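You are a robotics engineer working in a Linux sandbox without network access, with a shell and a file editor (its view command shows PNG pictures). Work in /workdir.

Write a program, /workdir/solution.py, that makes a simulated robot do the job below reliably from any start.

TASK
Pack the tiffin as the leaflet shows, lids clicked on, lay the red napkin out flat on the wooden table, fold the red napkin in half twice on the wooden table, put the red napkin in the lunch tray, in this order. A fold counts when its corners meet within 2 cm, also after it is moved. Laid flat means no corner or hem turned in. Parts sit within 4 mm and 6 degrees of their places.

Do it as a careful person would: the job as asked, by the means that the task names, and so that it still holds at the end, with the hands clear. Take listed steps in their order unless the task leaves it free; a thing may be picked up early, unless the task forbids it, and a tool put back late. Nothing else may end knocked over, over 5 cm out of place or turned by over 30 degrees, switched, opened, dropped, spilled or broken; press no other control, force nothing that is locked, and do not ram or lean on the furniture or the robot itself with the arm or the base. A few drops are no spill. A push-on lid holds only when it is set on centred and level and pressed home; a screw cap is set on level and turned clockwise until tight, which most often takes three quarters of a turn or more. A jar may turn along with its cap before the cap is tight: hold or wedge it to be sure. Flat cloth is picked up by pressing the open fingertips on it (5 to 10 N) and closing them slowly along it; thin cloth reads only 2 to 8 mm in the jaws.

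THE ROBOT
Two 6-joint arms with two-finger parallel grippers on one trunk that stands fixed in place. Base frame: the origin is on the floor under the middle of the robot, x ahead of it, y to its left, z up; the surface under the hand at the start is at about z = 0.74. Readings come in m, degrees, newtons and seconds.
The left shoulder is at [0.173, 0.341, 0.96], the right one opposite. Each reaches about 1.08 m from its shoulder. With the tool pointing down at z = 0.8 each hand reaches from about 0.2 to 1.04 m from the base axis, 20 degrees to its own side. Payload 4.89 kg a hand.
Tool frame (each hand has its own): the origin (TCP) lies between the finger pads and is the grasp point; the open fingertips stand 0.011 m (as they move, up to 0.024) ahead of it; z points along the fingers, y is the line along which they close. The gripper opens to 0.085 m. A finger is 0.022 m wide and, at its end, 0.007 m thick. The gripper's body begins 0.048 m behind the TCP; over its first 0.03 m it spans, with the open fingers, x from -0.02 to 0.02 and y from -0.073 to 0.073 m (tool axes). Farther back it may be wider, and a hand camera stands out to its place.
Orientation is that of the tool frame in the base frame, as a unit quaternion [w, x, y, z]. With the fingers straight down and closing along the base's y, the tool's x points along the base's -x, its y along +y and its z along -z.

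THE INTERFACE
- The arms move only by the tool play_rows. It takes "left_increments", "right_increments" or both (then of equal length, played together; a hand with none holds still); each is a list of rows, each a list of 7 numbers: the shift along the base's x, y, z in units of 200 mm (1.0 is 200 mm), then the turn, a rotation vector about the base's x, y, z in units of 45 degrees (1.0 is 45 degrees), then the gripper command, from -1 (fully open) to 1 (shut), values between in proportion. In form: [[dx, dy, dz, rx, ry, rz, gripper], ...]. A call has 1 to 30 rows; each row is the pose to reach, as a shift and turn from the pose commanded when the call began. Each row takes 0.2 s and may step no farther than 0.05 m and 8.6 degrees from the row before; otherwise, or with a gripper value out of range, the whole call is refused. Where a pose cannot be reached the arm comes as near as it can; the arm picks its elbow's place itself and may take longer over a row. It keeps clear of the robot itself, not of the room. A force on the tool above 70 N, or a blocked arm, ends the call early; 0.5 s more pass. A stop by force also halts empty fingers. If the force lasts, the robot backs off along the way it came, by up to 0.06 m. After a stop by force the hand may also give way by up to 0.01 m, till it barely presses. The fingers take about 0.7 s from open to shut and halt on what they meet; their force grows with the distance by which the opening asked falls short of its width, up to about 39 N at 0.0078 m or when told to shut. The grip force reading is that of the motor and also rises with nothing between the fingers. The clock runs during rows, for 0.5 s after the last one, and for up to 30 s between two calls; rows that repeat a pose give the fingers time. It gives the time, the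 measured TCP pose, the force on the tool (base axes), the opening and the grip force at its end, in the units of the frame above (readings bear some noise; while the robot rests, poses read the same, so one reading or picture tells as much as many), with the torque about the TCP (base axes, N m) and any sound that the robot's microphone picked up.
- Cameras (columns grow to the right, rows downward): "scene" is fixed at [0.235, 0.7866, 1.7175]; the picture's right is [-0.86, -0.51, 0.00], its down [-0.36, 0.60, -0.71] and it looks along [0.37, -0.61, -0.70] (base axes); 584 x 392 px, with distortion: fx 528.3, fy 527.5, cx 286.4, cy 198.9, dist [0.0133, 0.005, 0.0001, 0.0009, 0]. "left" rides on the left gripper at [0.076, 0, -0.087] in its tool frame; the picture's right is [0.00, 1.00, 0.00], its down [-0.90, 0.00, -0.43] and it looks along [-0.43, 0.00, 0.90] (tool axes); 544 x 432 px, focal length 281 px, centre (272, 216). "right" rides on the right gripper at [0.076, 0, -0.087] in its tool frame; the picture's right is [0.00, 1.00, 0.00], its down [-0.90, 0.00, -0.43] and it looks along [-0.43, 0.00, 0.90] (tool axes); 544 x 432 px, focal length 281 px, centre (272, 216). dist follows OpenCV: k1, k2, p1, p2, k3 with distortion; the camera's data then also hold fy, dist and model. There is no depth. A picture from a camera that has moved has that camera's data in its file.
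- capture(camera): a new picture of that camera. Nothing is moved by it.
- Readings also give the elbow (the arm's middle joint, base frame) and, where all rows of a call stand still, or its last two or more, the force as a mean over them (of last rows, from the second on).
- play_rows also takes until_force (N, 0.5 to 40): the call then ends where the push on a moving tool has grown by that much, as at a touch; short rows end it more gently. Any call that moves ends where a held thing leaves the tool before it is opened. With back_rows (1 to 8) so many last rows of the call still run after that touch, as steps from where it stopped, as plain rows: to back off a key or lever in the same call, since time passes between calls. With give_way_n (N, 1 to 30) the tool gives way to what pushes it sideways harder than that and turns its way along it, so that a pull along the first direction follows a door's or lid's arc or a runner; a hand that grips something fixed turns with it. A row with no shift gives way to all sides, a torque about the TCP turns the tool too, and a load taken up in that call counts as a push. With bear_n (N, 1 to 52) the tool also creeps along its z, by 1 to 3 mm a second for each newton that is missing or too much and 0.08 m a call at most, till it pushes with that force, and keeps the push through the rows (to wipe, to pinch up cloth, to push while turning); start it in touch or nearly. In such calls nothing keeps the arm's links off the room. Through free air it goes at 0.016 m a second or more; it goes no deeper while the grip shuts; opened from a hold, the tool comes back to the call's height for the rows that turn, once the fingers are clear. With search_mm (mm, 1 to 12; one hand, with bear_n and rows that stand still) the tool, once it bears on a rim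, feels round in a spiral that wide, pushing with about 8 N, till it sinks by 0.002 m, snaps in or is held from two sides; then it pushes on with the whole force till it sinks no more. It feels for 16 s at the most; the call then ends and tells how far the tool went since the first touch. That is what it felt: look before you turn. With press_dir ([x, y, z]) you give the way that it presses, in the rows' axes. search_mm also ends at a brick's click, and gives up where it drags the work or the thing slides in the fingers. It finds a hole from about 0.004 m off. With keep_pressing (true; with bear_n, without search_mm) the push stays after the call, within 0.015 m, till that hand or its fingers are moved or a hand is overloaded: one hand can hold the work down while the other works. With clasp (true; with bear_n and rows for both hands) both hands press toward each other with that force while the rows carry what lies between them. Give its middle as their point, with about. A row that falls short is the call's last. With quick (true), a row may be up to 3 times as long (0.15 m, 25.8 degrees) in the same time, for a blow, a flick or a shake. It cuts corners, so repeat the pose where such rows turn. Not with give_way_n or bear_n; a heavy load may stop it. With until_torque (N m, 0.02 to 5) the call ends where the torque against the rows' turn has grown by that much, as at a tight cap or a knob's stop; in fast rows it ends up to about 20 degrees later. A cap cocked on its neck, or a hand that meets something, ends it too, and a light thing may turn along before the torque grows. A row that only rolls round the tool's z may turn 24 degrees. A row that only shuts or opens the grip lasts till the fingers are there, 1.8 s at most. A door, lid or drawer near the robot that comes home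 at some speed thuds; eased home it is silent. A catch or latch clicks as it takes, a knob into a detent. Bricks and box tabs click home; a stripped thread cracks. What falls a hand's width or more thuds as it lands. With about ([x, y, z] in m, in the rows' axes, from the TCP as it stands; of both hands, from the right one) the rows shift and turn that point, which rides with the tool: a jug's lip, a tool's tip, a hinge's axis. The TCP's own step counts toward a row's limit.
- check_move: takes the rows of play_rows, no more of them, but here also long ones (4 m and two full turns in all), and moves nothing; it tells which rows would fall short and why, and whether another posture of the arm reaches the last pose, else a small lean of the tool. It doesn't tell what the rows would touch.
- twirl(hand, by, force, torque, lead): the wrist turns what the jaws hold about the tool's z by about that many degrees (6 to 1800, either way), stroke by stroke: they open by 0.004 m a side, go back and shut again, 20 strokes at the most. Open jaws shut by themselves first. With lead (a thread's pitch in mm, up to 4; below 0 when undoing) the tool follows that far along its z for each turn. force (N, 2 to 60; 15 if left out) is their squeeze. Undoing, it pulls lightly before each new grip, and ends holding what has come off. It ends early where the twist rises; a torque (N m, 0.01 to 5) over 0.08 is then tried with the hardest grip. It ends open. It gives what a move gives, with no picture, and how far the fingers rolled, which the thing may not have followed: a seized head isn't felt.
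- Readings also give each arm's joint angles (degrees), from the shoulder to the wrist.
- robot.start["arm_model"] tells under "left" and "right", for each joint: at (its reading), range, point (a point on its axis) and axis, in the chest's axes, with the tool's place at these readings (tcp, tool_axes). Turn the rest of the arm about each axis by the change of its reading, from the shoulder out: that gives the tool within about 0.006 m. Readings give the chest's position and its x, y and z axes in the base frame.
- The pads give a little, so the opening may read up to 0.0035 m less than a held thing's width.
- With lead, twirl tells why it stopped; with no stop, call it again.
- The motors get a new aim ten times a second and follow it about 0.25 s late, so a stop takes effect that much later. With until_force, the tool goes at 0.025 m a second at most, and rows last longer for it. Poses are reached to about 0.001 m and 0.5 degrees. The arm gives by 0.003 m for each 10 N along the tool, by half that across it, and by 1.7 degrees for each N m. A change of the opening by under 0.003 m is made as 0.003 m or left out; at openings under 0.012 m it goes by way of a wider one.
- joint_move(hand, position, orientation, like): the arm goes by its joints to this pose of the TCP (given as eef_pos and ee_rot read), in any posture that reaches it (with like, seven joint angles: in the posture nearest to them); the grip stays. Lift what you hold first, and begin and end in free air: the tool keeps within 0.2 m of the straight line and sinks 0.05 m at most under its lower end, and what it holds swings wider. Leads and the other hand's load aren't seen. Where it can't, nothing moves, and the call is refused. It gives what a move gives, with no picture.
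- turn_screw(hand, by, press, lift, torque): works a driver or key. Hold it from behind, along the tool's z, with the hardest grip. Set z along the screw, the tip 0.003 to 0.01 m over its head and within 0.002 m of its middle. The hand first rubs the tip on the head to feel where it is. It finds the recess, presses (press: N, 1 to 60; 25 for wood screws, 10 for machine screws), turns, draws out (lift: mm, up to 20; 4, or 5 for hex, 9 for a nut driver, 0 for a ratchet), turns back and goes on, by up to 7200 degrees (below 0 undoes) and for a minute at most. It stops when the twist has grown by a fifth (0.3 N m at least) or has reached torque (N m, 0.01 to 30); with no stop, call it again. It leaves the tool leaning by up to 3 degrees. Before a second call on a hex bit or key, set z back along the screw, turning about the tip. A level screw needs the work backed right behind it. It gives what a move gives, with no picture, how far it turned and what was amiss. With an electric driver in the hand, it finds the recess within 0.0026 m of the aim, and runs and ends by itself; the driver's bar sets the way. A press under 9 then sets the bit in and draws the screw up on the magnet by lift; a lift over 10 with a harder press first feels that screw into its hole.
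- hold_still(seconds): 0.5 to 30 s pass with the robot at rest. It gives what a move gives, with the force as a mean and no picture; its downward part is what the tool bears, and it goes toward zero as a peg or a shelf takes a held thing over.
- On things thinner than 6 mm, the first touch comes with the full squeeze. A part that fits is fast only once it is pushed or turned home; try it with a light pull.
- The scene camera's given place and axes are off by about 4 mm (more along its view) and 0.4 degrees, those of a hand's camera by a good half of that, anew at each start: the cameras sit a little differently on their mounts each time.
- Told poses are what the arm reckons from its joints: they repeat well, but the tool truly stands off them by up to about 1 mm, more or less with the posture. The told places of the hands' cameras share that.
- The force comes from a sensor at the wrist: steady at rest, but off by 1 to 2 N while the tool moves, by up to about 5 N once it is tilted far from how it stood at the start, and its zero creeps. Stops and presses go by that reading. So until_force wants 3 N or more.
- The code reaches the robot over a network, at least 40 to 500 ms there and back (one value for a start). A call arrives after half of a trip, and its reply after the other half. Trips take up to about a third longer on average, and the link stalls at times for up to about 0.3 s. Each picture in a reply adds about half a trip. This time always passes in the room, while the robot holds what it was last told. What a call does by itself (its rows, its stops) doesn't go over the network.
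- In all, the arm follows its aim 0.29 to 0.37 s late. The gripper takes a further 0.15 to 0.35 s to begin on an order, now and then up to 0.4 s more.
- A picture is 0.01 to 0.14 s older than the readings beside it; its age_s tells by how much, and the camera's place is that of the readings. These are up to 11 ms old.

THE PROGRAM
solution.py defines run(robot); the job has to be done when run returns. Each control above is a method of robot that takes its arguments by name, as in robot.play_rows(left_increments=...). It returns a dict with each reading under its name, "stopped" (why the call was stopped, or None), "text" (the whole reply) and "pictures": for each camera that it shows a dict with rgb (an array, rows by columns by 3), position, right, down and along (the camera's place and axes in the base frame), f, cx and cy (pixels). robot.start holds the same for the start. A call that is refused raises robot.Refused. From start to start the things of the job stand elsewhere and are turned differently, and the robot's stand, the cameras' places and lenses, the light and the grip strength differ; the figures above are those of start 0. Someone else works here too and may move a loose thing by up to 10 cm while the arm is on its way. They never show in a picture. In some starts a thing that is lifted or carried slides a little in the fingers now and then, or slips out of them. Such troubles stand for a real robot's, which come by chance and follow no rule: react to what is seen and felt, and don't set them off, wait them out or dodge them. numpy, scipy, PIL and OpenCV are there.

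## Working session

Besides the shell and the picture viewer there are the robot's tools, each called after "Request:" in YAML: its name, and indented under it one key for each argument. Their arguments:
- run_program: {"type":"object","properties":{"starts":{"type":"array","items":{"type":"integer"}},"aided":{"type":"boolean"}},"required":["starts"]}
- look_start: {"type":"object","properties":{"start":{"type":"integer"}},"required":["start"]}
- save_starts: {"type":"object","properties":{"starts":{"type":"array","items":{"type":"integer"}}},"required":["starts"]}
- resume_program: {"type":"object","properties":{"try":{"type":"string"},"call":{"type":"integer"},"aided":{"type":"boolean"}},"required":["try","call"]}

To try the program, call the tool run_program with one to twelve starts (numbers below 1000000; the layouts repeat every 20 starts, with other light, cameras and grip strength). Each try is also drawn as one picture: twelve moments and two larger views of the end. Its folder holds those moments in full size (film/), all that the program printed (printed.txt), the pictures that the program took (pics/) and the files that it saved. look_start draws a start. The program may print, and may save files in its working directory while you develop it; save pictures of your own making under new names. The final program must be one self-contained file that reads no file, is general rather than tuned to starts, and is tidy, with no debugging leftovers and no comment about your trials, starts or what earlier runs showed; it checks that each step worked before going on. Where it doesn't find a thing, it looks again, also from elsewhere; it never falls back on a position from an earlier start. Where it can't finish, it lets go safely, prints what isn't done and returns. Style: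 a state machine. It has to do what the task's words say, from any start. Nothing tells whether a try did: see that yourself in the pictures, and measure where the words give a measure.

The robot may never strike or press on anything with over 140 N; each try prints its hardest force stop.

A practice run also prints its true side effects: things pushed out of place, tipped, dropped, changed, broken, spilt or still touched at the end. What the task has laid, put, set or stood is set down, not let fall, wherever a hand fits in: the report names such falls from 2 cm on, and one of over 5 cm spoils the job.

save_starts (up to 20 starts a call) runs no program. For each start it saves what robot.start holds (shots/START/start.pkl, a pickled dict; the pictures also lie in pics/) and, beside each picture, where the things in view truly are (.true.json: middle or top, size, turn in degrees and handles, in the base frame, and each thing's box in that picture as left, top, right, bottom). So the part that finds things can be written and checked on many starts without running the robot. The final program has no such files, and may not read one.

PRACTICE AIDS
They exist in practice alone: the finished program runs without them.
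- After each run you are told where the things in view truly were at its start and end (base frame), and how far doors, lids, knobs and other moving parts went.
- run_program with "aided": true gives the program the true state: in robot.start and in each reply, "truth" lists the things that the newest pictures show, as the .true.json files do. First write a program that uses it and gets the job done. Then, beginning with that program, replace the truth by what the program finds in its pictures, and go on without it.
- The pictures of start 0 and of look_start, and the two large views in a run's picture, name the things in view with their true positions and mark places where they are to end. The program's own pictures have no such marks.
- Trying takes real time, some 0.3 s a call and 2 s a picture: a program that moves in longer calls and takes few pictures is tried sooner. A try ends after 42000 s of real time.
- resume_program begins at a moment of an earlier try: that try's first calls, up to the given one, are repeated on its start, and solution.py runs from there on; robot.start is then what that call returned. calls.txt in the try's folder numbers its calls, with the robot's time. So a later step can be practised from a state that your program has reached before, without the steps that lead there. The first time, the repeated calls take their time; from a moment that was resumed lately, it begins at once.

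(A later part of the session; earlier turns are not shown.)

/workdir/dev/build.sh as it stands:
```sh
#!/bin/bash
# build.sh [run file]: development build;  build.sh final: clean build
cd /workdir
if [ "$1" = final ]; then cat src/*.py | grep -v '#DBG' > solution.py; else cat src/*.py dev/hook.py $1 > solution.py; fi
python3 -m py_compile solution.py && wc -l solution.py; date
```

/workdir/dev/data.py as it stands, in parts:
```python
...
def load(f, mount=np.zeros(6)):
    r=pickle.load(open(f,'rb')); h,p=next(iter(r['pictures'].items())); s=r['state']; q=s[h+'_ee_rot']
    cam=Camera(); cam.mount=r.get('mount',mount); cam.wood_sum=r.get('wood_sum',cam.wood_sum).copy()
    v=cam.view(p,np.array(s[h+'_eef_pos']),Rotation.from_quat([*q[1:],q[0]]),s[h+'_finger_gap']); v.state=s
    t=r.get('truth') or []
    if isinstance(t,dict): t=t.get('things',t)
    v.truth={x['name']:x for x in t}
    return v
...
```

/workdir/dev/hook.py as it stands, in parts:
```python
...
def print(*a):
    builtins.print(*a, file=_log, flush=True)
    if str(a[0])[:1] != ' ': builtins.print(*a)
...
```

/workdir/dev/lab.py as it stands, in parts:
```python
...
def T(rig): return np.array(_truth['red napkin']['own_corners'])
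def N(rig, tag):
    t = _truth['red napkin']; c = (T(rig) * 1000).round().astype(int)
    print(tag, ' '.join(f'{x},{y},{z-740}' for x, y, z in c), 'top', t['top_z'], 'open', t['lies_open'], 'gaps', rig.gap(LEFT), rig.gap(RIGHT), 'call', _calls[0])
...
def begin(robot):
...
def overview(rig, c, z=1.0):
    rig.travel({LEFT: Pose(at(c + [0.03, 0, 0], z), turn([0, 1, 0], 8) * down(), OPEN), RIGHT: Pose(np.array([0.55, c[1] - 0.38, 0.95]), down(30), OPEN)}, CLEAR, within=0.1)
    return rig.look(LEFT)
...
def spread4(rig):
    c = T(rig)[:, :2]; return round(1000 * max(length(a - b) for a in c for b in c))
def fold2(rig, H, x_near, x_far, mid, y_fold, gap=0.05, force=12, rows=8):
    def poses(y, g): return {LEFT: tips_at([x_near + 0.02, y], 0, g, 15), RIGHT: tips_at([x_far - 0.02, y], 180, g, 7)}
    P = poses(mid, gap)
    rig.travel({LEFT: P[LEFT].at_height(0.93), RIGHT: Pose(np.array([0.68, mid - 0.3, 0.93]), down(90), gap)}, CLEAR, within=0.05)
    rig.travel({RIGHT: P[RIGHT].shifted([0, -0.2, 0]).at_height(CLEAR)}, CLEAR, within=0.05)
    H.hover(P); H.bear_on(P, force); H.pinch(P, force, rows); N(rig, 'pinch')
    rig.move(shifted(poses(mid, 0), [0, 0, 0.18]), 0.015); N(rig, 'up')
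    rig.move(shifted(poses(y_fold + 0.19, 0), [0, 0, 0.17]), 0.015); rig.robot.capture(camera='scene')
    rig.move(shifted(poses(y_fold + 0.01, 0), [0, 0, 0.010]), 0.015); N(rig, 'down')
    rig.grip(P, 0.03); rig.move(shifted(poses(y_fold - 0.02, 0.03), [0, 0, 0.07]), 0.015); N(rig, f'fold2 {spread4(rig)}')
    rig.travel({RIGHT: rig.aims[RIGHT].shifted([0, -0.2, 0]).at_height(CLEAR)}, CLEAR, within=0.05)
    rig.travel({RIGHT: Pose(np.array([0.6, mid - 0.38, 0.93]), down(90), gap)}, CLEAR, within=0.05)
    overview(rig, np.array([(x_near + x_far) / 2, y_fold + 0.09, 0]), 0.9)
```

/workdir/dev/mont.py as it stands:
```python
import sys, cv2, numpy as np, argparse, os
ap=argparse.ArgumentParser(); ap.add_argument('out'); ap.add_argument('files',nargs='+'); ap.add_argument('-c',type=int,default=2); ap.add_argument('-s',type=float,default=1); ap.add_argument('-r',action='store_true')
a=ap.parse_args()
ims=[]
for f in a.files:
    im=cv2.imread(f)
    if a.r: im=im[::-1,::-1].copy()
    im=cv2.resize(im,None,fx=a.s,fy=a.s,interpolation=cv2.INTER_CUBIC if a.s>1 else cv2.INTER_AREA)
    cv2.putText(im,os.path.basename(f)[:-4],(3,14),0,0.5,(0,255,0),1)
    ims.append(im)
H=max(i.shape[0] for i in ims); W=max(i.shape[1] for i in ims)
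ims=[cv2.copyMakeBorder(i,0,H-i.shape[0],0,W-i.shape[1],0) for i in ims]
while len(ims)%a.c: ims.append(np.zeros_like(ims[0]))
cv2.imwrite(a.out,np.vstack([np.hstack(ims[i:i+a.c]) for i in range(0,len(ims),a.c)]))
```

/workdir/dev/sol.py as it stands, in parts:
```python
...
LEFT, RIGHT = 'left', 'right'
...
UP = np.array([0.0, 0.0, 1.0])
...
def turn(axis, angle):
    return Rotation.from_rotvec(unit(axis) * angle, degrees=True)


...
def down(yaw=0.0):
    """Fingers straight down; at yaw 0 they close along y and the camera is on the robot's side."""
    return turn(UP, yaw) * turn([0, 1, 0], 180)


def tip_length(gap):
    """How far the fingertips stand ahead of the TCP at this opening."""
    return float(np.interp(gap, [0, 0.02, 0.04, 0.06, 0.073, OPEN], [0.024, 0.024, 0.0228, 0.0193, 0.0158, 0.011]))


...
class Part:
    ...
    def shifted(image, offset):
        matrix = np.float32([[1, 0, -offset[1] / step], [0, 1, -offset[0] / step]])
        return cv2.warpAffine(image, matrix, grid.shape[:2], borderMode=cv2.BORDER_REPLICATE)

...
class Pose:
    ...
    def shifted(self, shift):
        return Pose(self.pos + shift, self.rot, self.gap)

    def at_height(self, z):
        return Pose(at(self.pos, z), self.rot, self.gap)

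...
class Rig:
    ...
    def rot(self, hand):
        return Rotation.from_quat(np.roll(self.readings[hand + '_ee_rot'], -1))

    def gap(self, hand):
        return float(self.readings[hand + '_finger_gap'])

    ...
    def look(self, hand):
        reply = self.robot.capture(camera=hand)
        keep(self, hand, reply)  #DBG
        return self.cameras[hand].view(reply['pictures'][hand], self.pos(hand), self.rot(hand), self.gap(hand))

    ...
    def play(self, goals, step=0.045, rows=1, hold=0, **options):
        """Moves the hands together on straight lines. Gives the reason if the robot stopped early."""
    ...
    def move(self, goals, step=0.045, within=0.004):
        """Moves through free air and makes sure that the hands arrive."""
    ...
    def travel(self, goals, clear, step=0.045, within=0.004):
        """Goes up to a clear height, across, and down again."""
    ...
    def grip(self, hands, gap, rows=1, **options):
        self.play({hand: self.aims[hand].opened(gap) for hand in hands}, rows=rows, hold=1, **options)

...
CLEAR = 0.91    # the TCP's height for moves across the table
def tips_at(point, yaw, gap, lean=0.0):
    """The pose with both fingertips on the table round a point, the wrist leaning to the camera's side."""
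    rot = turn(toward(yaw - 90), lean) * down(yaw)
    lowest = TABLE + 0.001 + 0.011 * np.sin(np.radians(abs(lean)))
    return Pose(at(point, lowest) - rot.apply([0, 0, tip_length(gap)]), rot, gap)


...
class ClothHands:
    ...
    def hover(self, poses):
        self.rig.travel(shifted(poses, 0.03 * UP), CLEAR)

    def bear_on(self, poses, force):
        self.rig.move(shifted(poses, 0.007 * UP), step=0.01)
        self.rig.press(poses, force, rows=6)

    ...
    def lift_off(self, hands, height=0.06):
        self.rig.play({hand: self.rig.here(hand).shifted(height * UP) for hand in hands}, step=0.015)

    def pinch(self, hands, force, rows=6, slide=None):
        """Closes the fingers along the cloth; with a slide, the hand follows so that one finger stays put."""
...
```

```bash
cd /workdir; cut -c1-200 runs/027_start0/log.txt
```

```text
      t=92.0 l p=[0.5946, 0.0025, 0.9301] e=[0. 1. 0.] F=[0.1, -0.1, -0.1] g=0.0499/0.0    
      t=92.0 r p=[0.6805, -0.2979, 0.9291] e=[ 0.  0. -1.] F=[0.0, -0.5, 0.4] g=0.0499/0.1    
      t=94.9 r p=[0.74, -0.1979, 0.9099] e=[ 0.  0. -0.] F=[-0.4, -0.9, 0.4] g=0.0499/0.1    
      t=96.7 l p=[0.5943, 0.0022, 0.9101] e=[-0.  0.  0.] F=[-0.3, -0.7, -0.5] g=0.0499/0.1    
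      t=96.7 r p=[0.7399, 0.0018, 0.9096] e=[ 0. -0. -0.] F=[0.0, -0.9, -0.3] g=0.0499/0.0    
      t=98.0 l p=[0.5946, 0.0017, 0.7947] e=[ 0. -0.  1.] F=[0.2, 0.2, -0.7] g=0.0499/0.0    
      t=98.0 r p=[0.74, 0.0017, 0.7933] e=[ 0. -0.  0.] F=[0.0, -0.2, -0.2] g=0.0499/0.1    
      t=99.3 l p=[0.5948, 0.0017, 0.7719] e=[ 0. -0.  1.] F=[0.3, -0.8, -0.1] g=0.0499/0.0    
      t=99.3 r p=[0.7397, 0.0019, 0.7702] e=[ 0. -0. -0.] F=[-0.7, -0.8, 0.8] g=0.0499/0.0    
      t=101.2 l p=[0.595, 0.0015, 0.7641] e=[ 0. -0. -7.] F=[-1.6, 0.0, 11.2] g=0.0509/2.1 {'bear_n': 12}   
      t=101.2 r p=[0.7403, 0.002, 0.7632] e=[ 1.  0. -7.] F=[-2.3, 0.3, 11.8] g=0.0506/1.5 {'bear_n': 12}   
      t=105.5 l p=[0.5949, 0.0008, 0.7678] e=[-0. -1.  4.] F=[0.1, -3.0, 10.9] g=0.0144/2.0 {'bear_n': 12}   
      t=105.5 r p=[0.7412, 0.0026, 0.7664] e=[1. 1. 3.] F=[-1.4, 1.3, 12.3] g=0.0131/1.7 {'bear_n': 12}   
      t=111.4 l p=[0.595, 0.0014, 0.7679] e=[0. 1. 0.] F=[-0.5, -0.7, 3.2] g=0.0096/34.2 {'bear_n': 3}   
      t=111.4 r p=[0.7403, 0.0017, 0.7664] e=[-1. -1.  0.] F=[0.7, 0.0, 3.0] g=0.0035/4.9 {'bear_n': 3}   
      t=112.6 l p=[0.595, 0.0014, 0.7679] e=[0. 0. 0.] F=[-0.5, -0.8, 2.9] g=0.0096/34.0 {'bear_n': 3}   
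      t=112.6 r p=[0.7403, 0.0017, 0.7664] e=[0. 0. 0.] F=[0.8, 0.5, 2.9] g=0.0035/4.9 {'bear_n': 3}   
      t=113.7 l p=[0.595, 0.0014, 0.7679] e=[0. 0. 0.] F=[-0.3, -0.8, 3.1] g=0.0096/35.0 {'bear_n': 3}   
      t=113.7 r p=[0.7403, 0.0017, 0.7664] e=[0. 0. 0.] F=[0.9, 0.3, 3.0] g=0.0035/5.3 {'bear_n': 3}   
      t=114.8 l p=[0.595, 0.0014, 0.7679] e=[0. 0. 0.] F=[-0.5, -0.9, 3.0] g=0.0096/34.9 {'bear_n': 3}   
      t=114.8 r p=[0.7403, 0.0017, 0.7664] e=[0. 0. 0.] F=[1.0, 0.0, 2.8] g=0.0035/4.8 {'bear_n': 3}   
pinch 595,154,1 586,-154,1 578,-150,1 592,158,8 top 0.768 open 0.43 gaps 0.0096 0.0035 call 11
      t=118.0 l p=[0.5935, 0.0034, 0.9457] e=[-0.  1. -1.] F=[-0.1, -0.9, -1.4] g=0.0093/34.6    
      t=118.0 r p=[0.7395, 0.0017, 0.9434] e=[-0. -0. -3.] F=[0.0, -0.4, -0.9] g=0.0035/4.5    
up 676,46,1 669,-42,1 568,-21,33 582,17,29 top 0.941 open 0.1 gaps 0.0093 0.0035 call 12
      t=120.1 l p=[0.5938, 0.0995, 0.9366] e=[ 0. -1. -0.] F=[0.1, -0.9, -0.7] g=0.0093/33.9    
      t=120.1 r p=[0.7399, 0.1, 0.9362] e=[-0.  0.  0.] F=[0.3, -0.9, -0.4] g=0.0035/4.6    
      t=124.5 l p=[0.5939, -0.0808, 0.7769] e=[ 0. -1. -0.] F=[-0.7, -0.8, -0.9] g=0.0093/34.3    
      t=124.5 r p=[0.7396, -0.0802, 0.7767] e=[-0. -0.  1.] F=[-0.4, 0.5, 0.4] g=0.0035/4.7    
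down 689,63,3 696,-5,0 577,7,1 594,79,1 top 0.777 open 0.25 gaps 0.0093 0.0035 call 15
      t=126.4 l p=[0.5939, -0.0808, 0.777] e=[ 0. -1. -0.] F=[-0.6, -0.6, -0.7] g=0.0304/0.1    
      t=126.4 r p=[0.7396, -0.0797, 0.7767] e=[-0.  0.  1.] F=[-0.2, 0.3, 0.7] g=0.0294/0.0    
      t=128.1 l p=[0.5937, -0.1109, 0.8357] e=[-0. -1. -1.] F=[-0.1, -1.1, -1.3] g=0.0304/0.0    
      t=128.1 r p=[0.7398, -0.1098, 0.8359] e=[-0.  0.  0.] F=[-0.4, -1.0, -0.4] g=0.0294/0.1    
fold2 135 689,63,2 697,-5,0 577,7,1 593,81,2 top 0.775 open 0.26 gaps 0.0304 0.0294 call 17
      t=129.4 r p=[0.7398, -0.1097, 0.9103] e=[-0.  0.  0.] F=[0.0, 0.2, 0.0] g=0.0294/0.0    
      t=131.0 r p=[0.7398, -0.2378, 0.9108] e=[-0. 72.  1.] F=[-0.3, 0.1, -1.5] g=0.0294/0.0    REACH
      t=131.9 r p=[0.7396, -0.2484, 0.9101] e=[-0. 62.  0.] F=[-0.1, -0.5, 0.8] g=0.0294/0.0    REACH
      t=132.8 r p=[0.7395, -0.2562, 0.91] e=[-0. 54.  0.] F=[-0.7, -0.1, 0.2] g=0.0294/0.1    REACH
```

View /workdir/runs/027_start0/film.png

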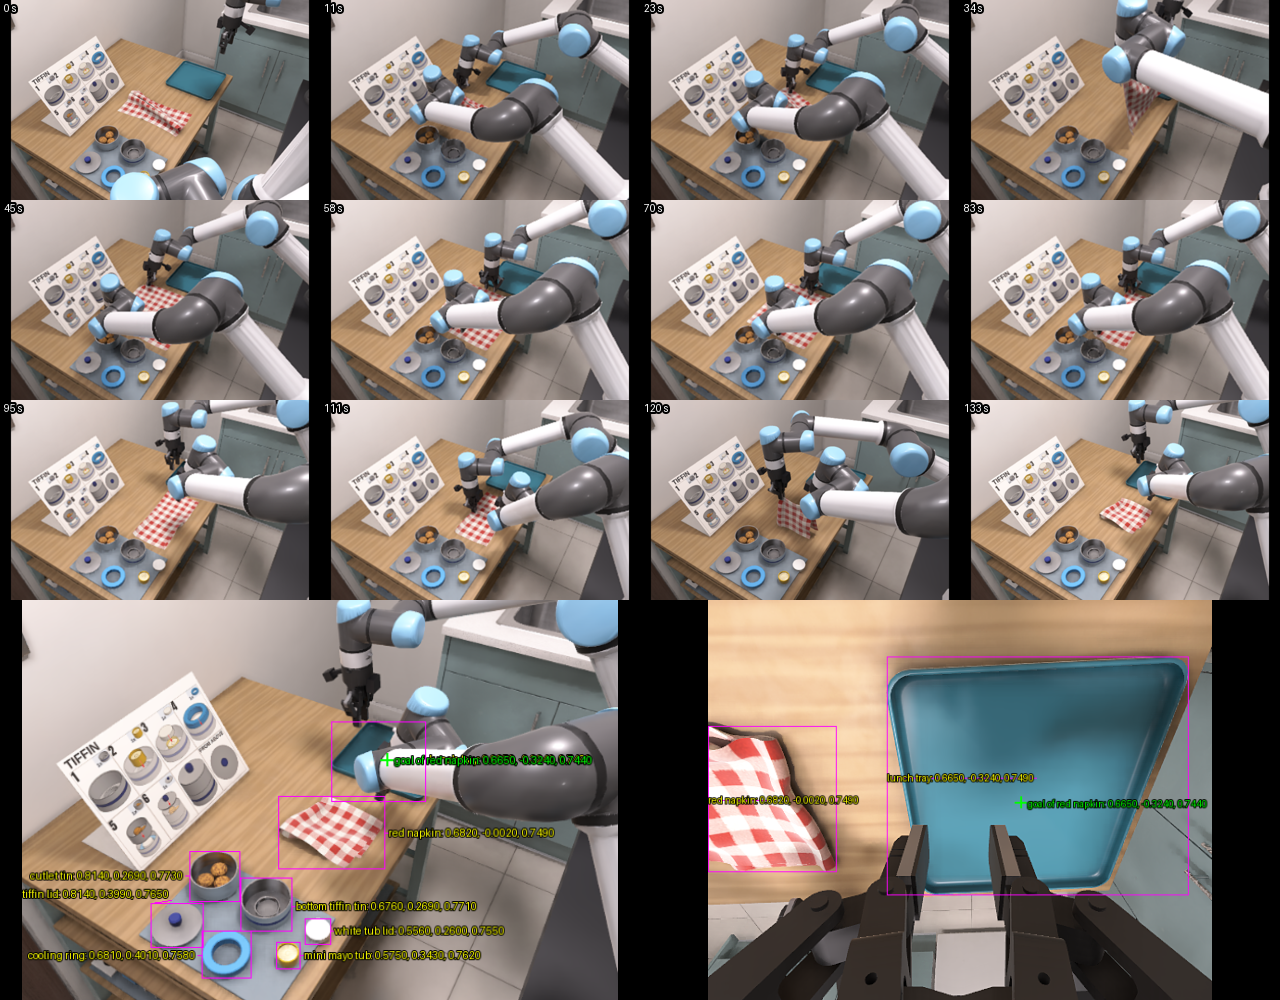

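```bash
cd /workdir; python3 - <<'E'
s=open('dev/lab.py').read()
s=s[:s.index('def fold2')]+'''def fold2(rig, H, x_near, x_far, mid, y_fold, gap=0.05, force=12, rows=8, ins=(0.035, 0.02), leans=(15, 7)):
    def poses(y, g): return {LEFT: tips_at([x_near + ins[0], y], 0, g, leans[0]), RIGHT: tips_at([x_far - ins[1], y], 180, g, leans[1])}
    P = poses(mid, gap)
    rig.travel({LEFT: P[LEFT].at_height(0.93), RIGHT: Pose(np.array([0.68, mid - 0.3, 0.93]), down(90), gap)}, CLEAR, within=0.05)
    rig.travel({RIGHT: P[RIGHT].shifted([0, -0.15, 0]).at_height(CLEAR)}, CLEAR, within=0.05)
    H.hover(P); H.bear_on(P, force); H.pinch(P, force, rows); N(rig, 'pinch'); rig.look(LEFT); rig.look(RIGHT)
    rig.move(shifted(poses(mid, 0), [0, 0, 0.18]), 0.015); N(rig, 'up')
    rig.move(shifted(poses(y_fold + 0.19, 0), [0, 0, 0.17]), 0.015); rig.robot.capture(camera='scene')
    rig.move(shifted(poses(y_fold + 0.01, 0), [0, 0, 0.010]), 0.015); N(rig, 'down')
    rig.grip(P, 0.03); rig.move(shifted(poses(y_fold - 0.02, 0.03), [0, 0, 0.07]), 0.015); N(rig, f'fold2 {spread4(rig)}')
    rig.travel({RIGHT: Pose(np.array([0.7, mid - 0.38, 0.93]), down(90), gap)}, CLEAR, within=0.05)
    overview(rig, np.array([(x_near + x_far) / 2, y_fold + 0.09, 0]), 0.9)
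'''
open('dev/lab.py','w').write(s)
E
cat > dev/x.py <<'E'
def run(robot):
    rig, H = begin(robot)
    fold2(rig, H, 0.585, 0.757, 0.002, -0.09, ins=(0.035, 0.015))
E
dev/build.sh "dev/lab.py dev/x.py"
```

```text
1142 solution.py
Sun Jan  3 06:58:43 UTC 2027
```

Request:
resume_program:
  try: "026_start0"
  call: 47
  aided: true

```text
start 0: the program ran to its end; ended at 132 s after 21 calls; force stops 0; side effects: none; picture: runs/028_start0/film.png
truly, at the start (base frame, m): bottom tiffin tin middle [0.676, 0.269, 0.771], turned -90.0 degrees; mini mayo tub middle [0.575, 0.343, 0.762], turned 104.0 degrees; cooling ring middle [0.681, 0.401, 0.758], turned -90.0 degrees; cutlet tin middle [0.814, 0.269, 0.773], turned -90.0 degrees; white tub lid middle [0.556, 0.26, 0.755], turned -48.0 degrees; tiffin lid middle [0.814, 0.399, 0.765], turned -90.0 degrees; red napkin middle [0.734, 0.007, 0.754], its own corners [[0.901, 0.091, 0.741], [0.894, -0.089, 0.744], [0.569, -0.078, 0.741], [0.573, 0.087, 0.742]], 40% lying open; wooden table top [0.892, 0.005, 0.74], turned -90.0 degrees; lunch tray top [0.665, -0.324, 0.744], turned -89.0 degrees; lunch tray middle [0.665, -0.324, 0.749], turned -89.0 degrees
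truly, at the end (base frame, m): bottom tiffin tin middle [0.676, 0.269, 0.771], turned -90.0 degrees; mini mayo tub middle [0.575, 0.343, 0.762], turned 104.0 degrees; cooling ring middle [0.681, 0.401, 0.758], turned -90.0 degrees; cutlet tin middle [0.814, 0.269, 0.773], turned -90.0 degrees; white tub lid middle [0.556, 0.26, 0.755], turned -48.0 degrees; tiffin lid middle [0.814, 0.399, 0.765], turned -90.0 degrees; red napkin middle [0.657, -0.011, 0.744], its own corners [[0.572, 0.083, 0.741], [0.579, 0.07, 0.741], [0.556, 0.042, 0.741], [0.588, 0.081, 0.749]], 27% lying open; wooden table top [0.892, 0.005, 0.74], turned -90.0 degrees; lunch tray top [0.665, -0.324, 0.744], turned -89.0 degrees; lunch tray middle [0.665, -0.324, 0.749], turned -89.0 degrees; tiffin board middle [0.706, 0.333, 0.744], turned -90.0 degrees; tiffin leaflet middle [1.081, 0.125, 0.873], turned -90.0 degrees
pinch 591,154,1 585,-159,1 570,-145,1 588,158,8 top 0.768 open 0.44 gaps 0.0029 0.0026 call 8
up 585,1,14 583,-19,19 568,-40,45 592,19,24 top 0.942 open 0.06 gaps 0.0029 0.0026 call 11
down 572,83,1 579,70,1 556,42,1 588,80,9 top 0.774 open 0.25 gaps 0.0029 0.0026 call 14
fold2 50 572,83,1 579,70,1 556,42,1 588,81,9 top 0.769 open 0.27 gaps 0.0301 0.0304 call 16
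```

```bash
cd /workdir; ls runs/028_start0/pics | grep png | tail -5; python3 dev/mont.py v/a.png $(ls runs/028_start0/pics/*.png | tail -4) -c 2
```

```text
064_left.png
076_left.png
077_right.png
080_scene.png
090_left.png
```

View /workdir/v/a.png

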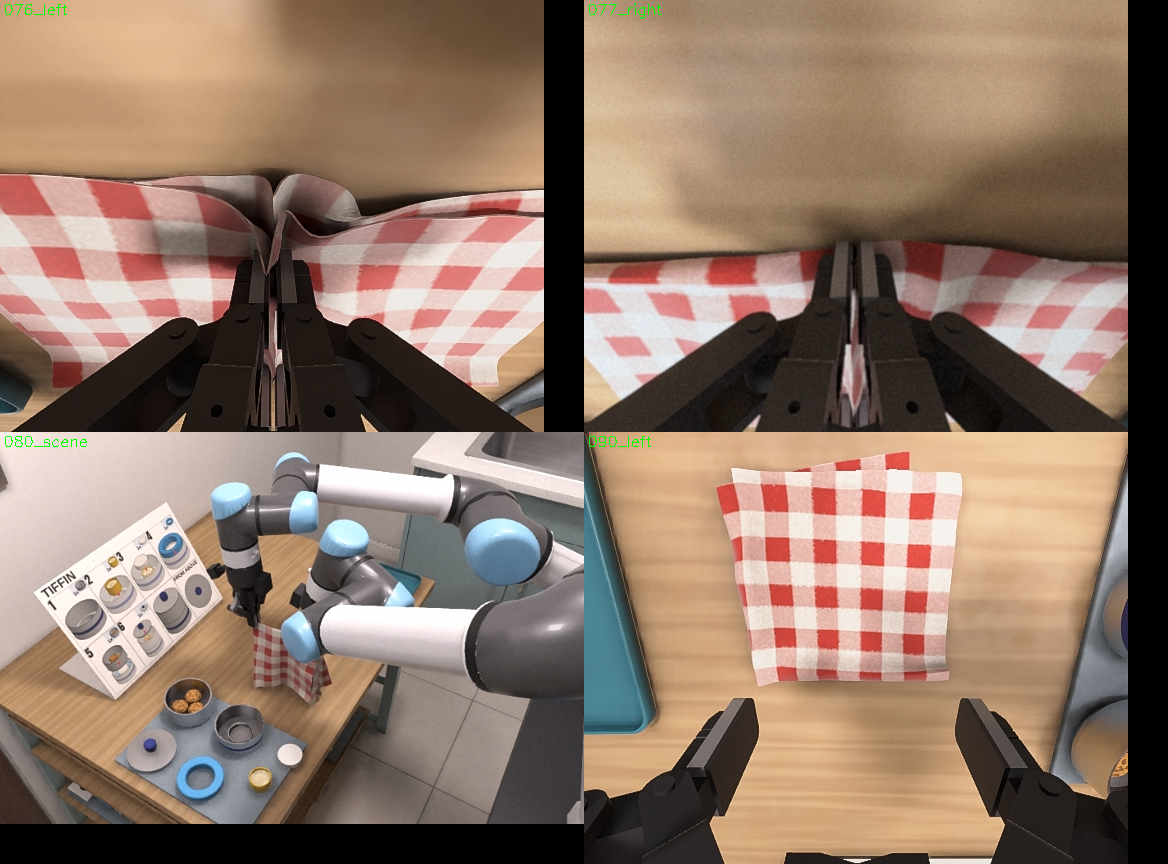

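```bash
cd /workdir; sed -n 54,62p runs/028_start0/calls.txt; cat > dev/x.py <<'E'
def run(robot):
    rig, H = begin(robot); N(rig, 'start')
    def poses(y, z, g=0): return shifted({LEFT: tips_at([0.62, y], 0, g, 15), RIGHT: tips_at([0.742, y], 180, g, 7)}, z * UP)
    rig.move(poses(0.17, 0.17), 0.015); N(rig, 'a')
    for y, z in ((0.17, 0.15), (0.07, 0.11), (-0.03, 0.07), (-0.11, 0.03), (-0.15, 0.01)):
        rig.move(poses(y, z), 0.015); N(rig, f'{y} {z}')
    rig.grip([LEFT, RIGHT], 0.03); rig.move(poses(-0.17, 0.07, 0.03), 0.015); N(rig, f'fold2 {spread4(rig)}')
    rig.travel({RIGHT: Pose(np.array([0.7, -0.38, 0.93]), down(90), 0.05)}, CLEAR, within=0.05)
    overview(rig, np.array([0.66, -0.07, 0]), 0.9)
E
dev/build.sh "dev/lab.py dev/x.py"
```

```text
54 104.1 s play_rows
55 110.0 s play_rows
56 110.1 s capture
57 110.2 s capture
58 113.6 s play_rows
59 115.7 s play_rows
60 115.8 s capture
61 119.9 s play_rows
62 121.7 s play_rows
1148 solution.py
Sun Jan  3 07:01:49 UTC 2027
```

Request:
resume_program:
  try: "028_start0"
  call: 58
  aided: true

```text
start 0: the program crashed; ended at 118 s after 3 calls; force stops 0; side effects: lunch napkin is still touched; picture: runs/029_start0/film.png
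truly, at the start (base frame, m): bottom tiffin tin middle [0.676, 0.269, 0.771], turned -90.0 degrees; mini mayo tub middle [0.575, 0.343, 0.762], turned 104.0 degrees; cooling ring middle [0.681, 0.401, 0.758], turned -90.0 degrees; cutlet tin middle [0.814, 0.269, 0.773], turned -90.0 degrees; white tub lid middle [0.556, 0.26, 0.755], turned -48.0 degrees; tiffin lid middle [0.814, 0.399, 0.765], turned -90.0 degrees; red napkin middle [0.734, 0.007, 0.754], its own corners [[0.901, 0.091, 0.741], [0.894, -0.089, 0.744], [0.569, -0.078, 0.741], [0.573, 0.087, 0.742]], 40% lying open; wooden table top [0.892, 0.005, 0.74], turned -90.0 degrees; lunch tray top [0.665, -0.324, 0.744], turned -89.0 degrees; lunch tray middle [0.665, -0.324, 0.749], turned -89.0 degrees
truly, at the end (base frame, m): bottom tiffin tin middle [0.676, 0.269, 0.771], turned -90.0 degrees; mini mayo tub middle [0.575, 0.343, 0.762], turned 104.0 degrees; cooling ring middle [0.681, 0.401, 0.758], turned -90.0 degrees; cutlet tin middle [0.814, 0.269, 0.773], turned -90.0 degrees; white tub lid middle [0.556, 0.26, 0.755], turned -48.0 degrees; tiffin lid middle [0.814, 0.399, 0.765], turned -90.0 degrees; red napkin middle [0.657, 0.138, 0.838], its own corners [[0.584, 0.15, 0.746], [0.58, 0.129, 0.752], [0.562, 0.104, 0.779], [0.592, 0.167, 0.757]], 7% lying open; wooden table top [0.892, 0.005, 0.74], turned -90.0 degrees; lunch tray top [0.665, -0.324, 0.744], turned -89.0 degrees; tiffin board middle [0.706, 0.333, 0.744], turned -90.0 degrees; tiffin leaflet middle [1.081, 0.125, 0.873], turned -90.0 degrees
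start 585,1,14 583,-19,19 568,-40,45 592,19,24 top 0.942 open 0.06 gaps 0.0029 0.0026 call 0
Traceback (most recent call last):
  File "solution.py", line 1143, in run
    rig.move(poses(0.17, 0.17), 0.015); N(rig, 'a')
    ~~~~~~~~^^^^^^^^^^^^^^^^^^^^^^^^^^
  File "solution.py", line 520, in move
    raise Trouble('a hand cannot get to where it should')
<run_path>.Trouble: a hand cannot get to where it should
```

```bash
cd /workdir; cut -c1-200 runs/029_start0/log.txt | tail -3; cat dev/kin.py; python3 - <<'E'
import json,glob
for s in range(20):
    t={}
    for f in glob.glob(f'/workdir/shots/{s}/pics/*.true.json'):
        d=json.load(open(f)); d=d.get('things',d) if isinstance(d,dict) else d
        for x in d: t[x['name']]=x
    g=lambda n,k:t[n].get(k) if n in t else None
    print(s,'table',g('wooden table','top')[:2],g('wooden table','size'),g('wooden table','yaw'),'tray',(g('lunch tray','centre') or [0,0])[:2],g('lunch tray','yaw'),'nap',g('red napkin','centre')[:2],'board',(g('tiffin board','centre')or[0,0])[:2],'tin',g('bottom tiffin tin','centre')[:2])
E
```

```text
      t=117.0 r p=[0.7426, 0.1247, 0.9376] e=[ -2. -45.   1.] F=[0.3, -0.6, 0.7] g=0.0026/39.1    REACH
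      t=118.1 l p=[0.6139, 0.1464, 0.9379] e=[  0. -24.   1.] F=[-0.4, -0.4, -1.3] g=0.0029/6.1    REACH
      t=118.1 r p=[0.742, 0.1271, 0.9368] e=[ -3. -43.   1.] F=[0.5, -0.3, 0.0] g=0.0026/38.8    REACH
import numpy as np, pickle
from base import *
S = pickle.load(open('/workdir/shots/19/start.pkl', 'rb'))
def fk(h, q):
    m = S['arm_model'][h]; R = np.eye(3); t = np.array([0, 0, 0.96]); pts = []; axs = []
    for a, p, at, qi in zip(m['axis'], m['point'], m['at'], q):
        pts.append(R @ p + t); axs.append(R @ a)
        Rj = Rot.from_rotvec(np.array(a) * (qi - at), degrees=True).as_matrix()
        t = t + R @ (p - Rj @ p); R = R @ Rj
    return R @ m['tcp'] + t, R @ np.array(m['tool_axes']).T, np.array(pts), np.array(axs)
def ik(h, p, R):
    m = S['arm_model'][h]; q = np.array(m['at'], float); R = R.as_matrix()
    for i in range(200):
        x, M, pts, axs = fk(h, q)
        e = np.r_[p - x, 0.2 * Rot.from_matrix(R @ M.T).as_rotvec()]
        if np.linalg.norm(e) < 1e-4: break
        J = np.vstack([np.cross(axs, x - pts).T, 0.2 * axs.T])
        dq = np.degrees(J.T @ np.linalg.solve(J @ J.T + 1e-3 * np.eye(6), e))
        q += dq * min(1, 15 / np.abs(dq).max()); q[3] = max(q[3], 2)
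    return q, np.linalg.norm(e)
def caps(h, q):
    x, M, P, A = fk(h, q)
    T = lambda v: x + M @ v
    u = lambda v: v / np.linalg.norm(v)
    w3 = T([0, 0, -0.242])
    return {'fore': (P[3], P[4], 0.042), 'w1': (P[4] - 0.02 * u(P[5] - P[4]), P[5], 0.042), 'w2': (P[5] - 0.02 * u(w3 - P[5]), w3, 0.042), 'w3': (T([0, 0, -0.262]), T([0, 0, -0.1]), 0.042),
            'cam': (T([0.078, 0, -0.095]), T([0.04, 0, -0.11]), 0.022), 'box': (T([-0.045, 0, -0.085]), T([-0.045, 0, -0.105]), 0.017), 'fing': (T([0, 0.05, -0.06]), T([0, -0.05, -0.06]), 0.022)}
def segd(a, b):
    t = np.linspace(0, 1, 25)[:, None]
    A = a[0] + t * (a[1] - a[0]); B = b[0] + t * (b[1] - b[0])
    return np.linalg.norm(A[:, None] - B[None], axis=2).min() - a[2] - b[2]
def pair(pl, Rl, pr, Rr):
    ql, el = ik('left', tip(pl, Rl), Rl); qr, er = ik('right', tip(pr, Rr), Rr)
    cl, cr = caps('left', ql), caps('right', qr)
    d = min((segd(a, b), i, j) for i, a in cl.items() for j, b in cr.items())
    return 'err %.3f %.3f elbow %.0f %.0f j6 %.0f %.0f clear %.3f %s %s' % (el, er, ql[3], qr[3], ql[6], qr[6], *d)
0 table [0.892, 0.005] [0.94, 0.773] -90.0 tray [0.665, -0.324] -89.0 nap [0.734, 0.007] board [0, 0] tin [0.676, 0.269]
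1 table [0.793, -0.145] [0.94, 0.773] -90.0 tray [0.591, -0.473] -90.0 nap [0.634, -0.143] board [0.606, 0.183] tin [0.576, 0.119]Traceback (most recent call last):
  File "<stdin>", line 8, in <module>
TypeError: 'NoneType' object is not subscriptable
```

```bash
cd /workdir; python3 - <<'E'
import json,glob
for s in range(20):
    t={}
    for f in glob.glob(f'/workdir/shots/{s}/pics/*.true.json'):
        d=json.load(open(f)); d=d.get('things',d) if isinstance(d,dict) else d
        for x in d: t[x['name']]={**t.get(x['name'],{}),**x}
    g=lambda n,k:(t[n].get(k) or [0,0])[:2] if n in t else None
    print(s,'table',g('wooden table','top'),g('wooden table','size'),'tray',g('lunch tray','centre'),'nap',g('red napkin','centre'),'tin',g('bottom tiffin tin','centre'))
E
```

```text
0 table [0.892, 0.005] [0.94, 0.773] tray [0.665, -0.324] nap [0.734, 0.007] tin [0.676, 0.269]
1 table [0.793, -0.145] [0.94, 0.773] tray [0.591, -0.473] nap [0.634, -0.143] tin [0.576, 0.119]
2 table None None tray [0.641, -0.423] nap [0.684, -0.093] tin [0.626, 0.169]
3 table [0.792, -0.095] [0.94, 0.773] tray [0.591, -0.423] nap [0.634, -0.093] tin [0.576, 0.169]
4 table [0.942, -0.095] [0.94, 0.773] tray [0, 0] nap [0.784, -0.093] tin [0.724, 0.168]
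5 table [0.942, 0.005] [0.94, 0.773] tray [0.741, -0.323] nap [0.784, 0.007] tin [0.726, 0.277]
6 table [0.842, -0.045] [0.94, 0.773] tray [0.641, -0.373] nap [0.684, -0.043] tin [0.626, 0.219]
7 table [0.843, -0.095] [0.94, 0.773] tray [0.619, -0.427] nap [0.684, -0.093] tin [0.623, 0.177]
8 table [0.843, -0.095] [0.94, 0.773] tray [0.641, -0.423] nap [0.684, -0.093] tin [0.626, 0.169]
9 table [0.742, 0.055] [0.94, 0.773] tray [0.541, -0.273] nap [0.584, 0.057] tin [0.526, 0.319]
10 table [0.892, 0.005] [0.94, 0.773] tray [0.691, -0.323] nap [0.734, 0.007] tin [0.607, 0.177]
11 table [0.793, -0.045] [0.94, 0.773] tray [0.591, -0.373] nap [0.634, -0.043] tin [0.577, 0.217]
12 table [0.842, 0.055] [0.94, 0.773] tray [0.641, -0.273] nap [0.684, 0.057] tin [0.626, 0.319]
13 table [0.793, -0.045] [0.94, 0.773] tray [0.577, -0.373] nap [0.634, -0.043] tin [0.576, 0.219]
14 table [0.892, 0.005] [0.94, 0.773] tray [0.691, -0.323] nap [0.734, 0.007] tin [0.676, 0.269]
15 table [0.793, -0.095] [0.94, 0.773] tray [0.591, -0.423] nap [0.634, -0.093] tin [0.576, 0.169]
16 table [0.893, -0.095] [0.94, 0.773] tray [0.691, -0.423] nap [0.734, -0.093] tin [0.599, 0.126]
17 table [0.892, 0.005] [0.94, 0.773] tray [0.691, -0.323] nap [0.734, 0.007] tin [0.676, 0.269]
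18 table [0.842, -0.045] [0.94, 0.773] tray [0.641, -0.373] nap [0.684, -0.043] tin [0.625, 0.214]
19 table [0.793, -0.095] [0.94, 0.773] tray [0.591, -0.423] nap [0.634, -0.093] tin [0.576, 0.169]
```

```bash
cd /workdir; cat > dev/x.py <<'E'
def run(robot):
    rig, H = begin(robot); N(rig, 'start')
    def poses(y, z, g=0): return shifted({LEFT: tips_at([0.62, y], 0, g, 15), RIGHT: tips_at([0.742, y], 180, g, 7)}, z * UP)
    rig.move(poses(0.11, 0.17), 0.015); N(rig, 'a')
    for y, z in ((0.10, 0.15), (0.02, 0.11), (-0.06, 0.07), (-0.14, 0.03), (-0.18, 0.01)):
        rig.move(poses(y, z), 0.015); N(rig, f'{y} {z}')
    rig.grip([LEFT, RIGHT], 0.03); rig.move(poses(-0.19, 0.07, 0.03), 0.015); N(rig, f'fold2 {spread4(rig)}')
    rig.travel({RIGHT: Pose(np.array([0.7, -0.45, 0.93]), down(90), 0.05)}, CLEAR, within=0.05)
    overview(rig, np.array([0.66, -0.09, 0]), 0.9)
E
dev/build.sh "dev/lab.py dev/x.py"
```

```text
1148 solution.py
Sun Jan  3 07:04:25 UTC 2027
```

Request:
resume_program:
  try: "028_start0"
  call: 58
  aided: true

```text
start 0: the program ran to its end; ended at 137 s after 13 calls; force stops 0; side effects: none; picture: runs/030_start0/film.png
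truly, at the start (base frame, m): bottom tiffin tin middle [0.676, 0.269, 0.771], turned -90.0 degrees; mini mayo tub middle [0.575, 0.343, 0.762], turned 104.0 degrees; cooling ring middle [0.681, 0.401, 0.758], turned -90.0 degrees; cutlet tin middle [0.814, 0.269, 0.773], turned -90.0 degrees; white tub lid middle [0.556, 0.26, 0.755], turned -48.0 degrees; tiffin lid middle [0.814, 0.399, 0.765], turned -90.0 degrees; red napkin middle [0.734, 0.007, 0.754], its own corners [[0.901, 0.091, 0.741], [0.894, -0.089, 0.744], [0.569, -0.078, 0.741], [0.573, 0.087, 0.742]], 40% lying open; wooden table top [0.892, 0.005, 0.74], turned -90.0 degrees; lunch tray top [0.665, -0.324, 0.744], turned -89.0 degrees; lunch tray middle [0.665, -0.324, 0.749], turned -89.0 degrees
truly, at the end (base frame, m): bottom tiffin tin middle [0.676, 0.269, 0.771], turned -90.0 degrees; mini mayo tub middle [0.575, 0.343, 0.762], turned 104.0 degrees; cooling ring middle [0.681, 0.401, 0.758], turned -90.0 degrees; cutlet tin middle [0.814, 0.269, 0.773], turned -90.0 degrees; white tub lid middle [0.556, 0.26, 0.755], turned -48.0 degrees; tiffin lid middle [0.814, 0.399, 0.765], turned -90.0 degrees; red napkin middle [0.657, -0.11, 0.744], its own corners [[0.571, -0.017, 0.741], [0.581, -0.025, 0.741], [0.554, -0.057, 0.741], [0.585, -0.02, 0.747]], 27% lying open; wooden table top [0.892, 0.005, 0.74], turned -90.0 degrees; lunch tray top [0.665, -0.328, 0.744], turned -90.0 degrees; lunch tray middle [0.665, -0.328, 0.749], turned -90.0 degrees; tiffin leaflet middle [1.081, 0.125, 0.873], turned -90.0 degrees
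start 585,1,14 583,-19,19 568,-40,45 592,19,24 top 0.942 open 0.06 gaps 0.0029 0.0026 call 0
a 584,119,6 580,99,11 569,66,37 591,137,17 top 0.933 open 0.06 gaps 0.0029 0.0026 call 1
0.1 0.15 577,122,1 581,96,1 566,53,19 591,134,4 top 0.914 open 0.09 gaps 0.0029 0.0026 call 2
0.02 0.11 570,112,1 582,99,1 555,57,1 585,113,5 top 0.874 open 0.16 gaps 0.0029 0.0026 call 3
-0.06 0.07 566,69,1 578,56,1 552,22,1 580,68,7 top 0.834 open 0.22 gaps 0.0029 0.0026 call 4
-0.14 0.03 569,15,1 580,4,1 554,-28,1 583,13,8 top 0.794 open 0.24 gaps 0.0029 0.0026 call 5
-0.18 0.01 571,-17,1 581,-25,1 554,-57,1 586,-20,7 top 0.774 open 0.25 gaps 0.0029 0.0026 call 6
fold2 48 571,-17,1 581,-25,1 554,-57,1 585,-20,7 top 0.768 open 0.27 gaps 0.0301 0.0304 call 8
```

```bash
cd /workdir; sed -n 48,53p runs/028_start0/calls.txt; cat > dev/x.py <<'E'
def run(robot):
    rig, H = begin(robot); N(rig, 'start')
    def poses(y, z, g=0): return shifted({LEFT: tips_at([0.615, y], 0, g, 15), RIGHT: tips_at([0.742, y], 180, g, 7)}, z * UP)
    def W(): c = T(rig) * 1000; return np.array([c[0, 1] - c[1, 1], c[3, 1] - c[2, 1]])
    P = poses(0.002, 0, 0.05)
    for force, rows in ((4, 3), (4, 12), (8, 3), (25, 3), (25, 12), (2, 6)):
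        H.bear_on(P, force); w0 = W(); out = []
        for g, r in ((0.032, rows), (0.014, rows), (0.0, 1)):
            rig.grip(P, g, rows=r, bear_n=force, press_dir=[0, 0, -1]); out.append(f'{w0 - W()} {rig.gap(LEFT)}')
        rig.grip(P, 0.05, rows=rows, bear_n=force, press_dir=[0, 0, -1]); rig.move(poses(0.002, 0.02, 0.05), 0.01)
        print(force, rows, w0, out, W())
E
dev/build.sh "dev/lab.py dev/x.py"
```

```text
48 92.1 s play_rows
49 95.0 s play_rows
50 96.5 s play_rows
51 97.9 s play_rows
52 99.2 s play_rows
53 101.1 s play_rows
1150 solution.py
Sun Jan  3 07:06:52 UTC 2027
```

Request:
resume_program:
  try: "028_start0"
  call: 51
  aided: true

```text
start 0: the program ran to its end; ended at 269 s after 45 calls; force stops 0; side effects: none; picture: runs/031_start0/film.png
truly, at the start (base frame, m): bottom tiffin tin middle [0.676, 0.269, 0.771], turned -90.0 degrees; mini mayo tub middle [0.575, 0.343, 0.762], turned 104.0 degrees; cooling ring middle [0.681, 0.401, 0.758], turned -90.0 degrees; cutlet tin middle [0.814, 0.269, 0.773], turned -90.0 degrees; white tub lid middle [0.556, 0.26, 0.755], turned -48.0 degrees; tiffin lid middle [0.814, 0.399, 0.765], turned -90.0 degrees; red napkin middle [0.734, 0.007, 0.754], its own corners [[0.901, 0.091, 0.741], [0.894, -0.089, 0.744], [0.569, -0.078, 0.741], [0.573, 0.087, 0.742]], 40% lying open; wooden table top [0.892, 0.005, 0.74], turned -90.0 degrees; lunch tray top [0.665, -0.324, 0.744], turned -89.0 degrees; lunch tray middle [0.665, -0.324, 0.749], turned -89.0 degrees
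truly, at the end (base frame, m): bottom tiffin tin middle [0.676, 0.269, 0.771], turned -90.0 degrees; mini mayo tub middle [0.575, 0.343, 0.762], turned 104.0 degrees; cooling ring middle [0.681, 0.401, 0.758], turned -90.0 degrees; cutlet tin middle [0.814, 0.269, 0.773], turned -90.0 degrees; white tub lid middle [0.556, 0.26, 0.755], turned -48.0 degrees; tiffin lid middle [0.814, 0.399, 0.765], turned -90.0 degrees; red napkin middle [0.664, 0.005, 0.745], its own corners [[0.606, 0.133, 0.741], [0.595, -0.136, 0.741], [0.582, -0.124, 0.741], [0.593, 0.136, 0.747]], 37% lying open; wooden table top [0.892, 0.005, 0.74], turned -90.0 degrees; lunch tray top [0.665, -0.324, 0.744], turned -89.0 degrees; lunch tray middle [0.665, -0.324, 0.749], turned -89.0 degrees; tiffin board middle [0.706, 0.333, 0.744], turned -90.0 degrees; tiffin leaflet middle [1.081, 0.125, 0.873], turned -90.0 degrees
start 593,174,1 584,-175,1 574,-172,1 593,180,7 top 0.757 open 0.49 gaps 0.0499 0.0499 call 0
4 3 [348. 351.] ['[17. 18.] 0.0314', '[33. 37.] 0.0131', '[34. 50.] 0.0032'] [341. 329.]
4 12 [341. 329.] ['[10.  9.] 0.0323', '[24. 22.] 0.0147', '[27. 31.] 0.0029'] [339. 325.]
8 3 [339. 325.] ['[9. 9.] 0.0317', '[24. 21.] 0.0128', '[26. 26.] 0.0035'] [342. 330.]
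25 3 [342. 330.] ['[10.  9.] 0.0333', '[29. 27.] 0.0141', '[41. 40.] 0.0038'] [310. 301.]
25 12 [310. 301.] ['[13. 12.] 0.0326', '[33. 31.] 0.0144', '[39. 33.] 0.009'] [268. 266.]
2 6 [268. 265.] ['[12. 15.] 0.032', '[27. 33.] 0.0141', '[29. 36.] 0.0083'] [269. 260.]
```

```bash
cd /workdir; grep " l p" runs/031_start0/log.txt | sed -n 22,32p | cut -c1-150; cat > dev/x.py <<'E'
def run(robot):
    rig, H = begin(robot); N(rig, 'start')
    def poses(y, z, g=0): return shifted({LEFT: tips_at([0.615, y], 0, g, 15), RIGHT: tips_at([0.742, y], 180, g, 7)}, z * UP)
    P = poses(0.002, 0, 0.05); force = 22
    H.bear_on(P, force)
    for g, r in ((0.014, 6), (0.0, 1)):
        rig.grip(P, g, rows=r, bear_n=force, press_dir=[0, 0, -1]); N(rig, 'close')
    rig.move(poses(0.002, 0.18), 0.015); N(rig, 'up')
    rig.move(poses(0.11, 0.17), 0.015)
    rig.move(poses(-0.12, 0.01), 0.015); N(rig, 'down')
    rig.grip([LEFT, RIGHT], 0.03); rig.move(poses(-0.14, 0.07, 0.03), 0.015); N(rig, f'fold2 {spread4(rig)}')
    rig.travel({RIGHT: Pose(np.array([0.7, -0.45, 0.93]), down(90), 0.05)}, CLEAR, within=0.05)
    overview(rig, np.array([0.66, -0.04, 0]), 0.9)
E
dev/build.sh "dev/lab.py dev/x.py"
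```

```text
      t=169.6 l p=[0.6095, 0.0016, 0.7849] e=[-0. -0.  1.] F=[-0.2, -0.8, -1.5] g=0.0496/0.0    
      t=170.7 l p=[0.6095, 0.0019, 0.7719] e=[-0. -0.  1.] F=[0.1, -0.2, -0.8] g=0.0496/0.1    
      t=172.6 l p=[0.6096, 0.0017, 0.7639] e=[ 0. -0. -7.] F=[-2.0, 1.9, 23.9] g=0.0515/6.6 {'bear_n': 25}   
      t=175.3 l p=[0.6107, 0.001, 0.7661] e=[ 1. -1.  2.] F=[-0.5, 1.3, 23.7] g=0.0333/3.7 {'bear_n': 25}   
      t=177.1 l p=[0.6107, 0.0017, 0.7671] e=[0. 1. 1.] F=[-1.0, 3.0, 25.2] g=0.0141/4.6 {'bear_n': 25}   
      t=183.0 l p=[0.6112, 0.0013, 0.7671] e=[ 0. -0.  0.] F=[0.4, 1.6, 24.6] g=0.0038/14.1 {'bear_n': 25}   
      t=194.5 l p=[0.6105, 0.0013, 0.7536] e=[ -1.   0. -13.] F=[1.0, -0.3, 10.9] g=0.056/4.5 {'bear_n': 25}   
      t=195.9 l p=[0.6083, 0.0028, 0.7777] e=[-1.  1. -6.] F=[-0.3, 0.2, -1.6] g=0.0486/0.0    row 4 (right hand): the held thing left the tool; the c
      t=196.9 l p=[0.6094, 0.0025, 0.7843] e=[-0.  1.  0.] F=[-0.8, -0.7, -1.2] g=0.0486/0.2    
      t=198.0 l p=[0.6096, 0.0022, 0.7717] e=[0. 0. 1.] F=[-0.4, -0.4, -0.8] g=0.0486/0.1    
      t=199.9 l p=[0.6102, 0.0016, 0.7638] e=[ 1. -0. -7.] F=[-3.1, 1.8, 24.0] g=0.0506/5.7 {'bear_n': 25}   
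1152 solution.py
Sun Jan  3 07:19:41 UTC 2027
```

Request:
resume_program:
  try: "028_start0"
  call: 51
  aided: true

```text
start 0: the program ran to its end; ended at 134 s after 15 calls; force stops 0; side effects: none; picture: runs/032_start0/film.png
truly, at the start (base frame, m): bottom tiffin tin middle [0.676, 0.269, 0.771], turned -90.0 degrees; mini mayo tub middle [0.575, 0.343, 0.762], turned 104.0 degrees; cooling ring middle [0.681, 0.401, 0.758], turned -90.0 degrees; cutlet tin middle [0.814, 0.269, 0.773], turned -90.0 degrees; white tub lid middle [0.556, 0.26, 0.755], turned -48.0 degrees; tiffin lid middle [0.814, 0.399, 0.765], turned -90.0 degrees; red napkin middle [0.734, 0.007, 0.754], its own corners [[0.901, 0.091, 0.741], [0.894, -0.089, 0.744], [0.569, -0.078, 0.741], [0.573, 0.087, 0.742]], 40% lying open; wooden table top [0.892, 0.005, 0.74], turned -90.0 degrees; lunch tray top [0.665, -0.324, 0.744], turned -89.0 degrees; lunch tray middle [0.665, -0.324, 0.749], turned -89.0 degrees
truly, at the end (base frame, m): bottom tiffin tin middle [0.676, 0.269, 0.771], turned -90.0 degrees; mini mayo tub middle [0.575, 0.343, 0.762], turned 104.0 degrees; cooling ring middle [0.681, 0.401, 0.758], turned -90.0 degrees; cutlet tin middle [0.814, 0.269, 0.773], turned -90.0 degrees; white tub lid middle [0.556, 0.26, 0.755], turned -48.0 degrees; tiffin lid middle [0.814, 0.399, 0.765], turned -90.0 degrees; red napkin middle [0.657, -0.051, 0.744], its own corners [[0.57, 0.041, 0.743], [0.579, 0.029, 0.741], [0.561, 0.01, 0.741], [0.592, 0.036, 0.75]], 26% lying open; wooden table top [0.892, 0.005, 0.74], turned -90.0 degrees; lunch tray top [0.665, -0.324, 0.744], turned -89.0 degrees; lunch tray middle [0.665, -0.324, 0.749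], turned -89.0 degrees; tiffin board middle [0.706, 0.333, 0.744], turned -90.0 degrees; tiffin leaflet middle [1.081, 0.125, 0.873], turned -90.0 degrees
start 593,174,1 584,-175,1 574,-172,1 593,180,7 top 0.757 open 0.49 gaps 0.0499 0.0499 call 0
close 590,152,1 585,-160,1 575,-155,1 589,158,7 top 0.765 open 0.45 gaps 0.0141 0.0141 call 3
close 590,152,1 587,-159,1 577,-152,1 587,156,8 top 0.766 open 0.44 gaps 0.0077 0.0067 call 4
up 582,-2,17 582,-19,20 569,-27,37 594,13,27 top 0.944 open 0.07 gaps 0.0026 0.0019 call 6
down 570,41,3 580,29,1 561,10,1 591,35,10 top 0.775 open 0.24 gaps 0.0026 0.0026 call 8
fold2 40 570,41,3 579,29,1 561,10,1 592,36,10 top 0.762 open 0.26 gaps 0.0304 0.0304 call 10
```

```bash
cd /workdir; cat > dev/x.py <<'E'
def run(robot):
    rig, H = begin(robot); N(rig, 'start')
    def poses(y, z, g=0, tilt=0):
        out = {}
        for h, p in {LEFT: tips_at([0.605, y], 0, g, 12), RIGHT: tips_at([0.738, y], 180, g, 7)}.items():
            tip = p.pos + p.rot.apply([0, 0, tip_length(g)]); R = turn([-1, 0, 0], tilt)
            out[h] = Pose(tip + R.apply(p.pos - tip) + z * UP, R * p.rot, g)
        return out
    y0 = -0.174 + 0.016
    P = poses(y0, 0, 0.044, -1); force = 10
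    rig.move(shifted(P, 0.03 * UP)); H.bear_on(P, force); rig.look(LEFT); rig.look(RIGHT)
    for g, r in ((0.014, 6), (0.0, 1)):
        rig.grip(P, g, rows=r, bear_n=force, press_dir=[0, 0, -1]); N(rig, 'close'); rig.look(LEFT); rig.look(RIGHT)
    rig.move(poses(y0, 0.03), 0.01); N(rig, 'up'); rig.look(LEFT); rig.look(RIGHT)
    for y, z, t in ((-0.1, 0.09, 10), (0, 0.11, 25), (0.08, 0.07, 35), (0.11, 0.02, 40)):
        rig.play(poses(y, z, 0, t), 0.015); N(rig, 'way')
    rig.look(LEFT); rig.look(RIGHT)
    rig.grip([LEFT, RIGHT], 0.025); H.lift_off(P); N(rig, 'off'); rig.look(LEFT); rig.look(RIGHT)
E
dev/build.sh "dev/lab.py dev/x.py"
```

```text
1157 solution.py
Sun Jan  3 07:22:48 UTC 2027
```

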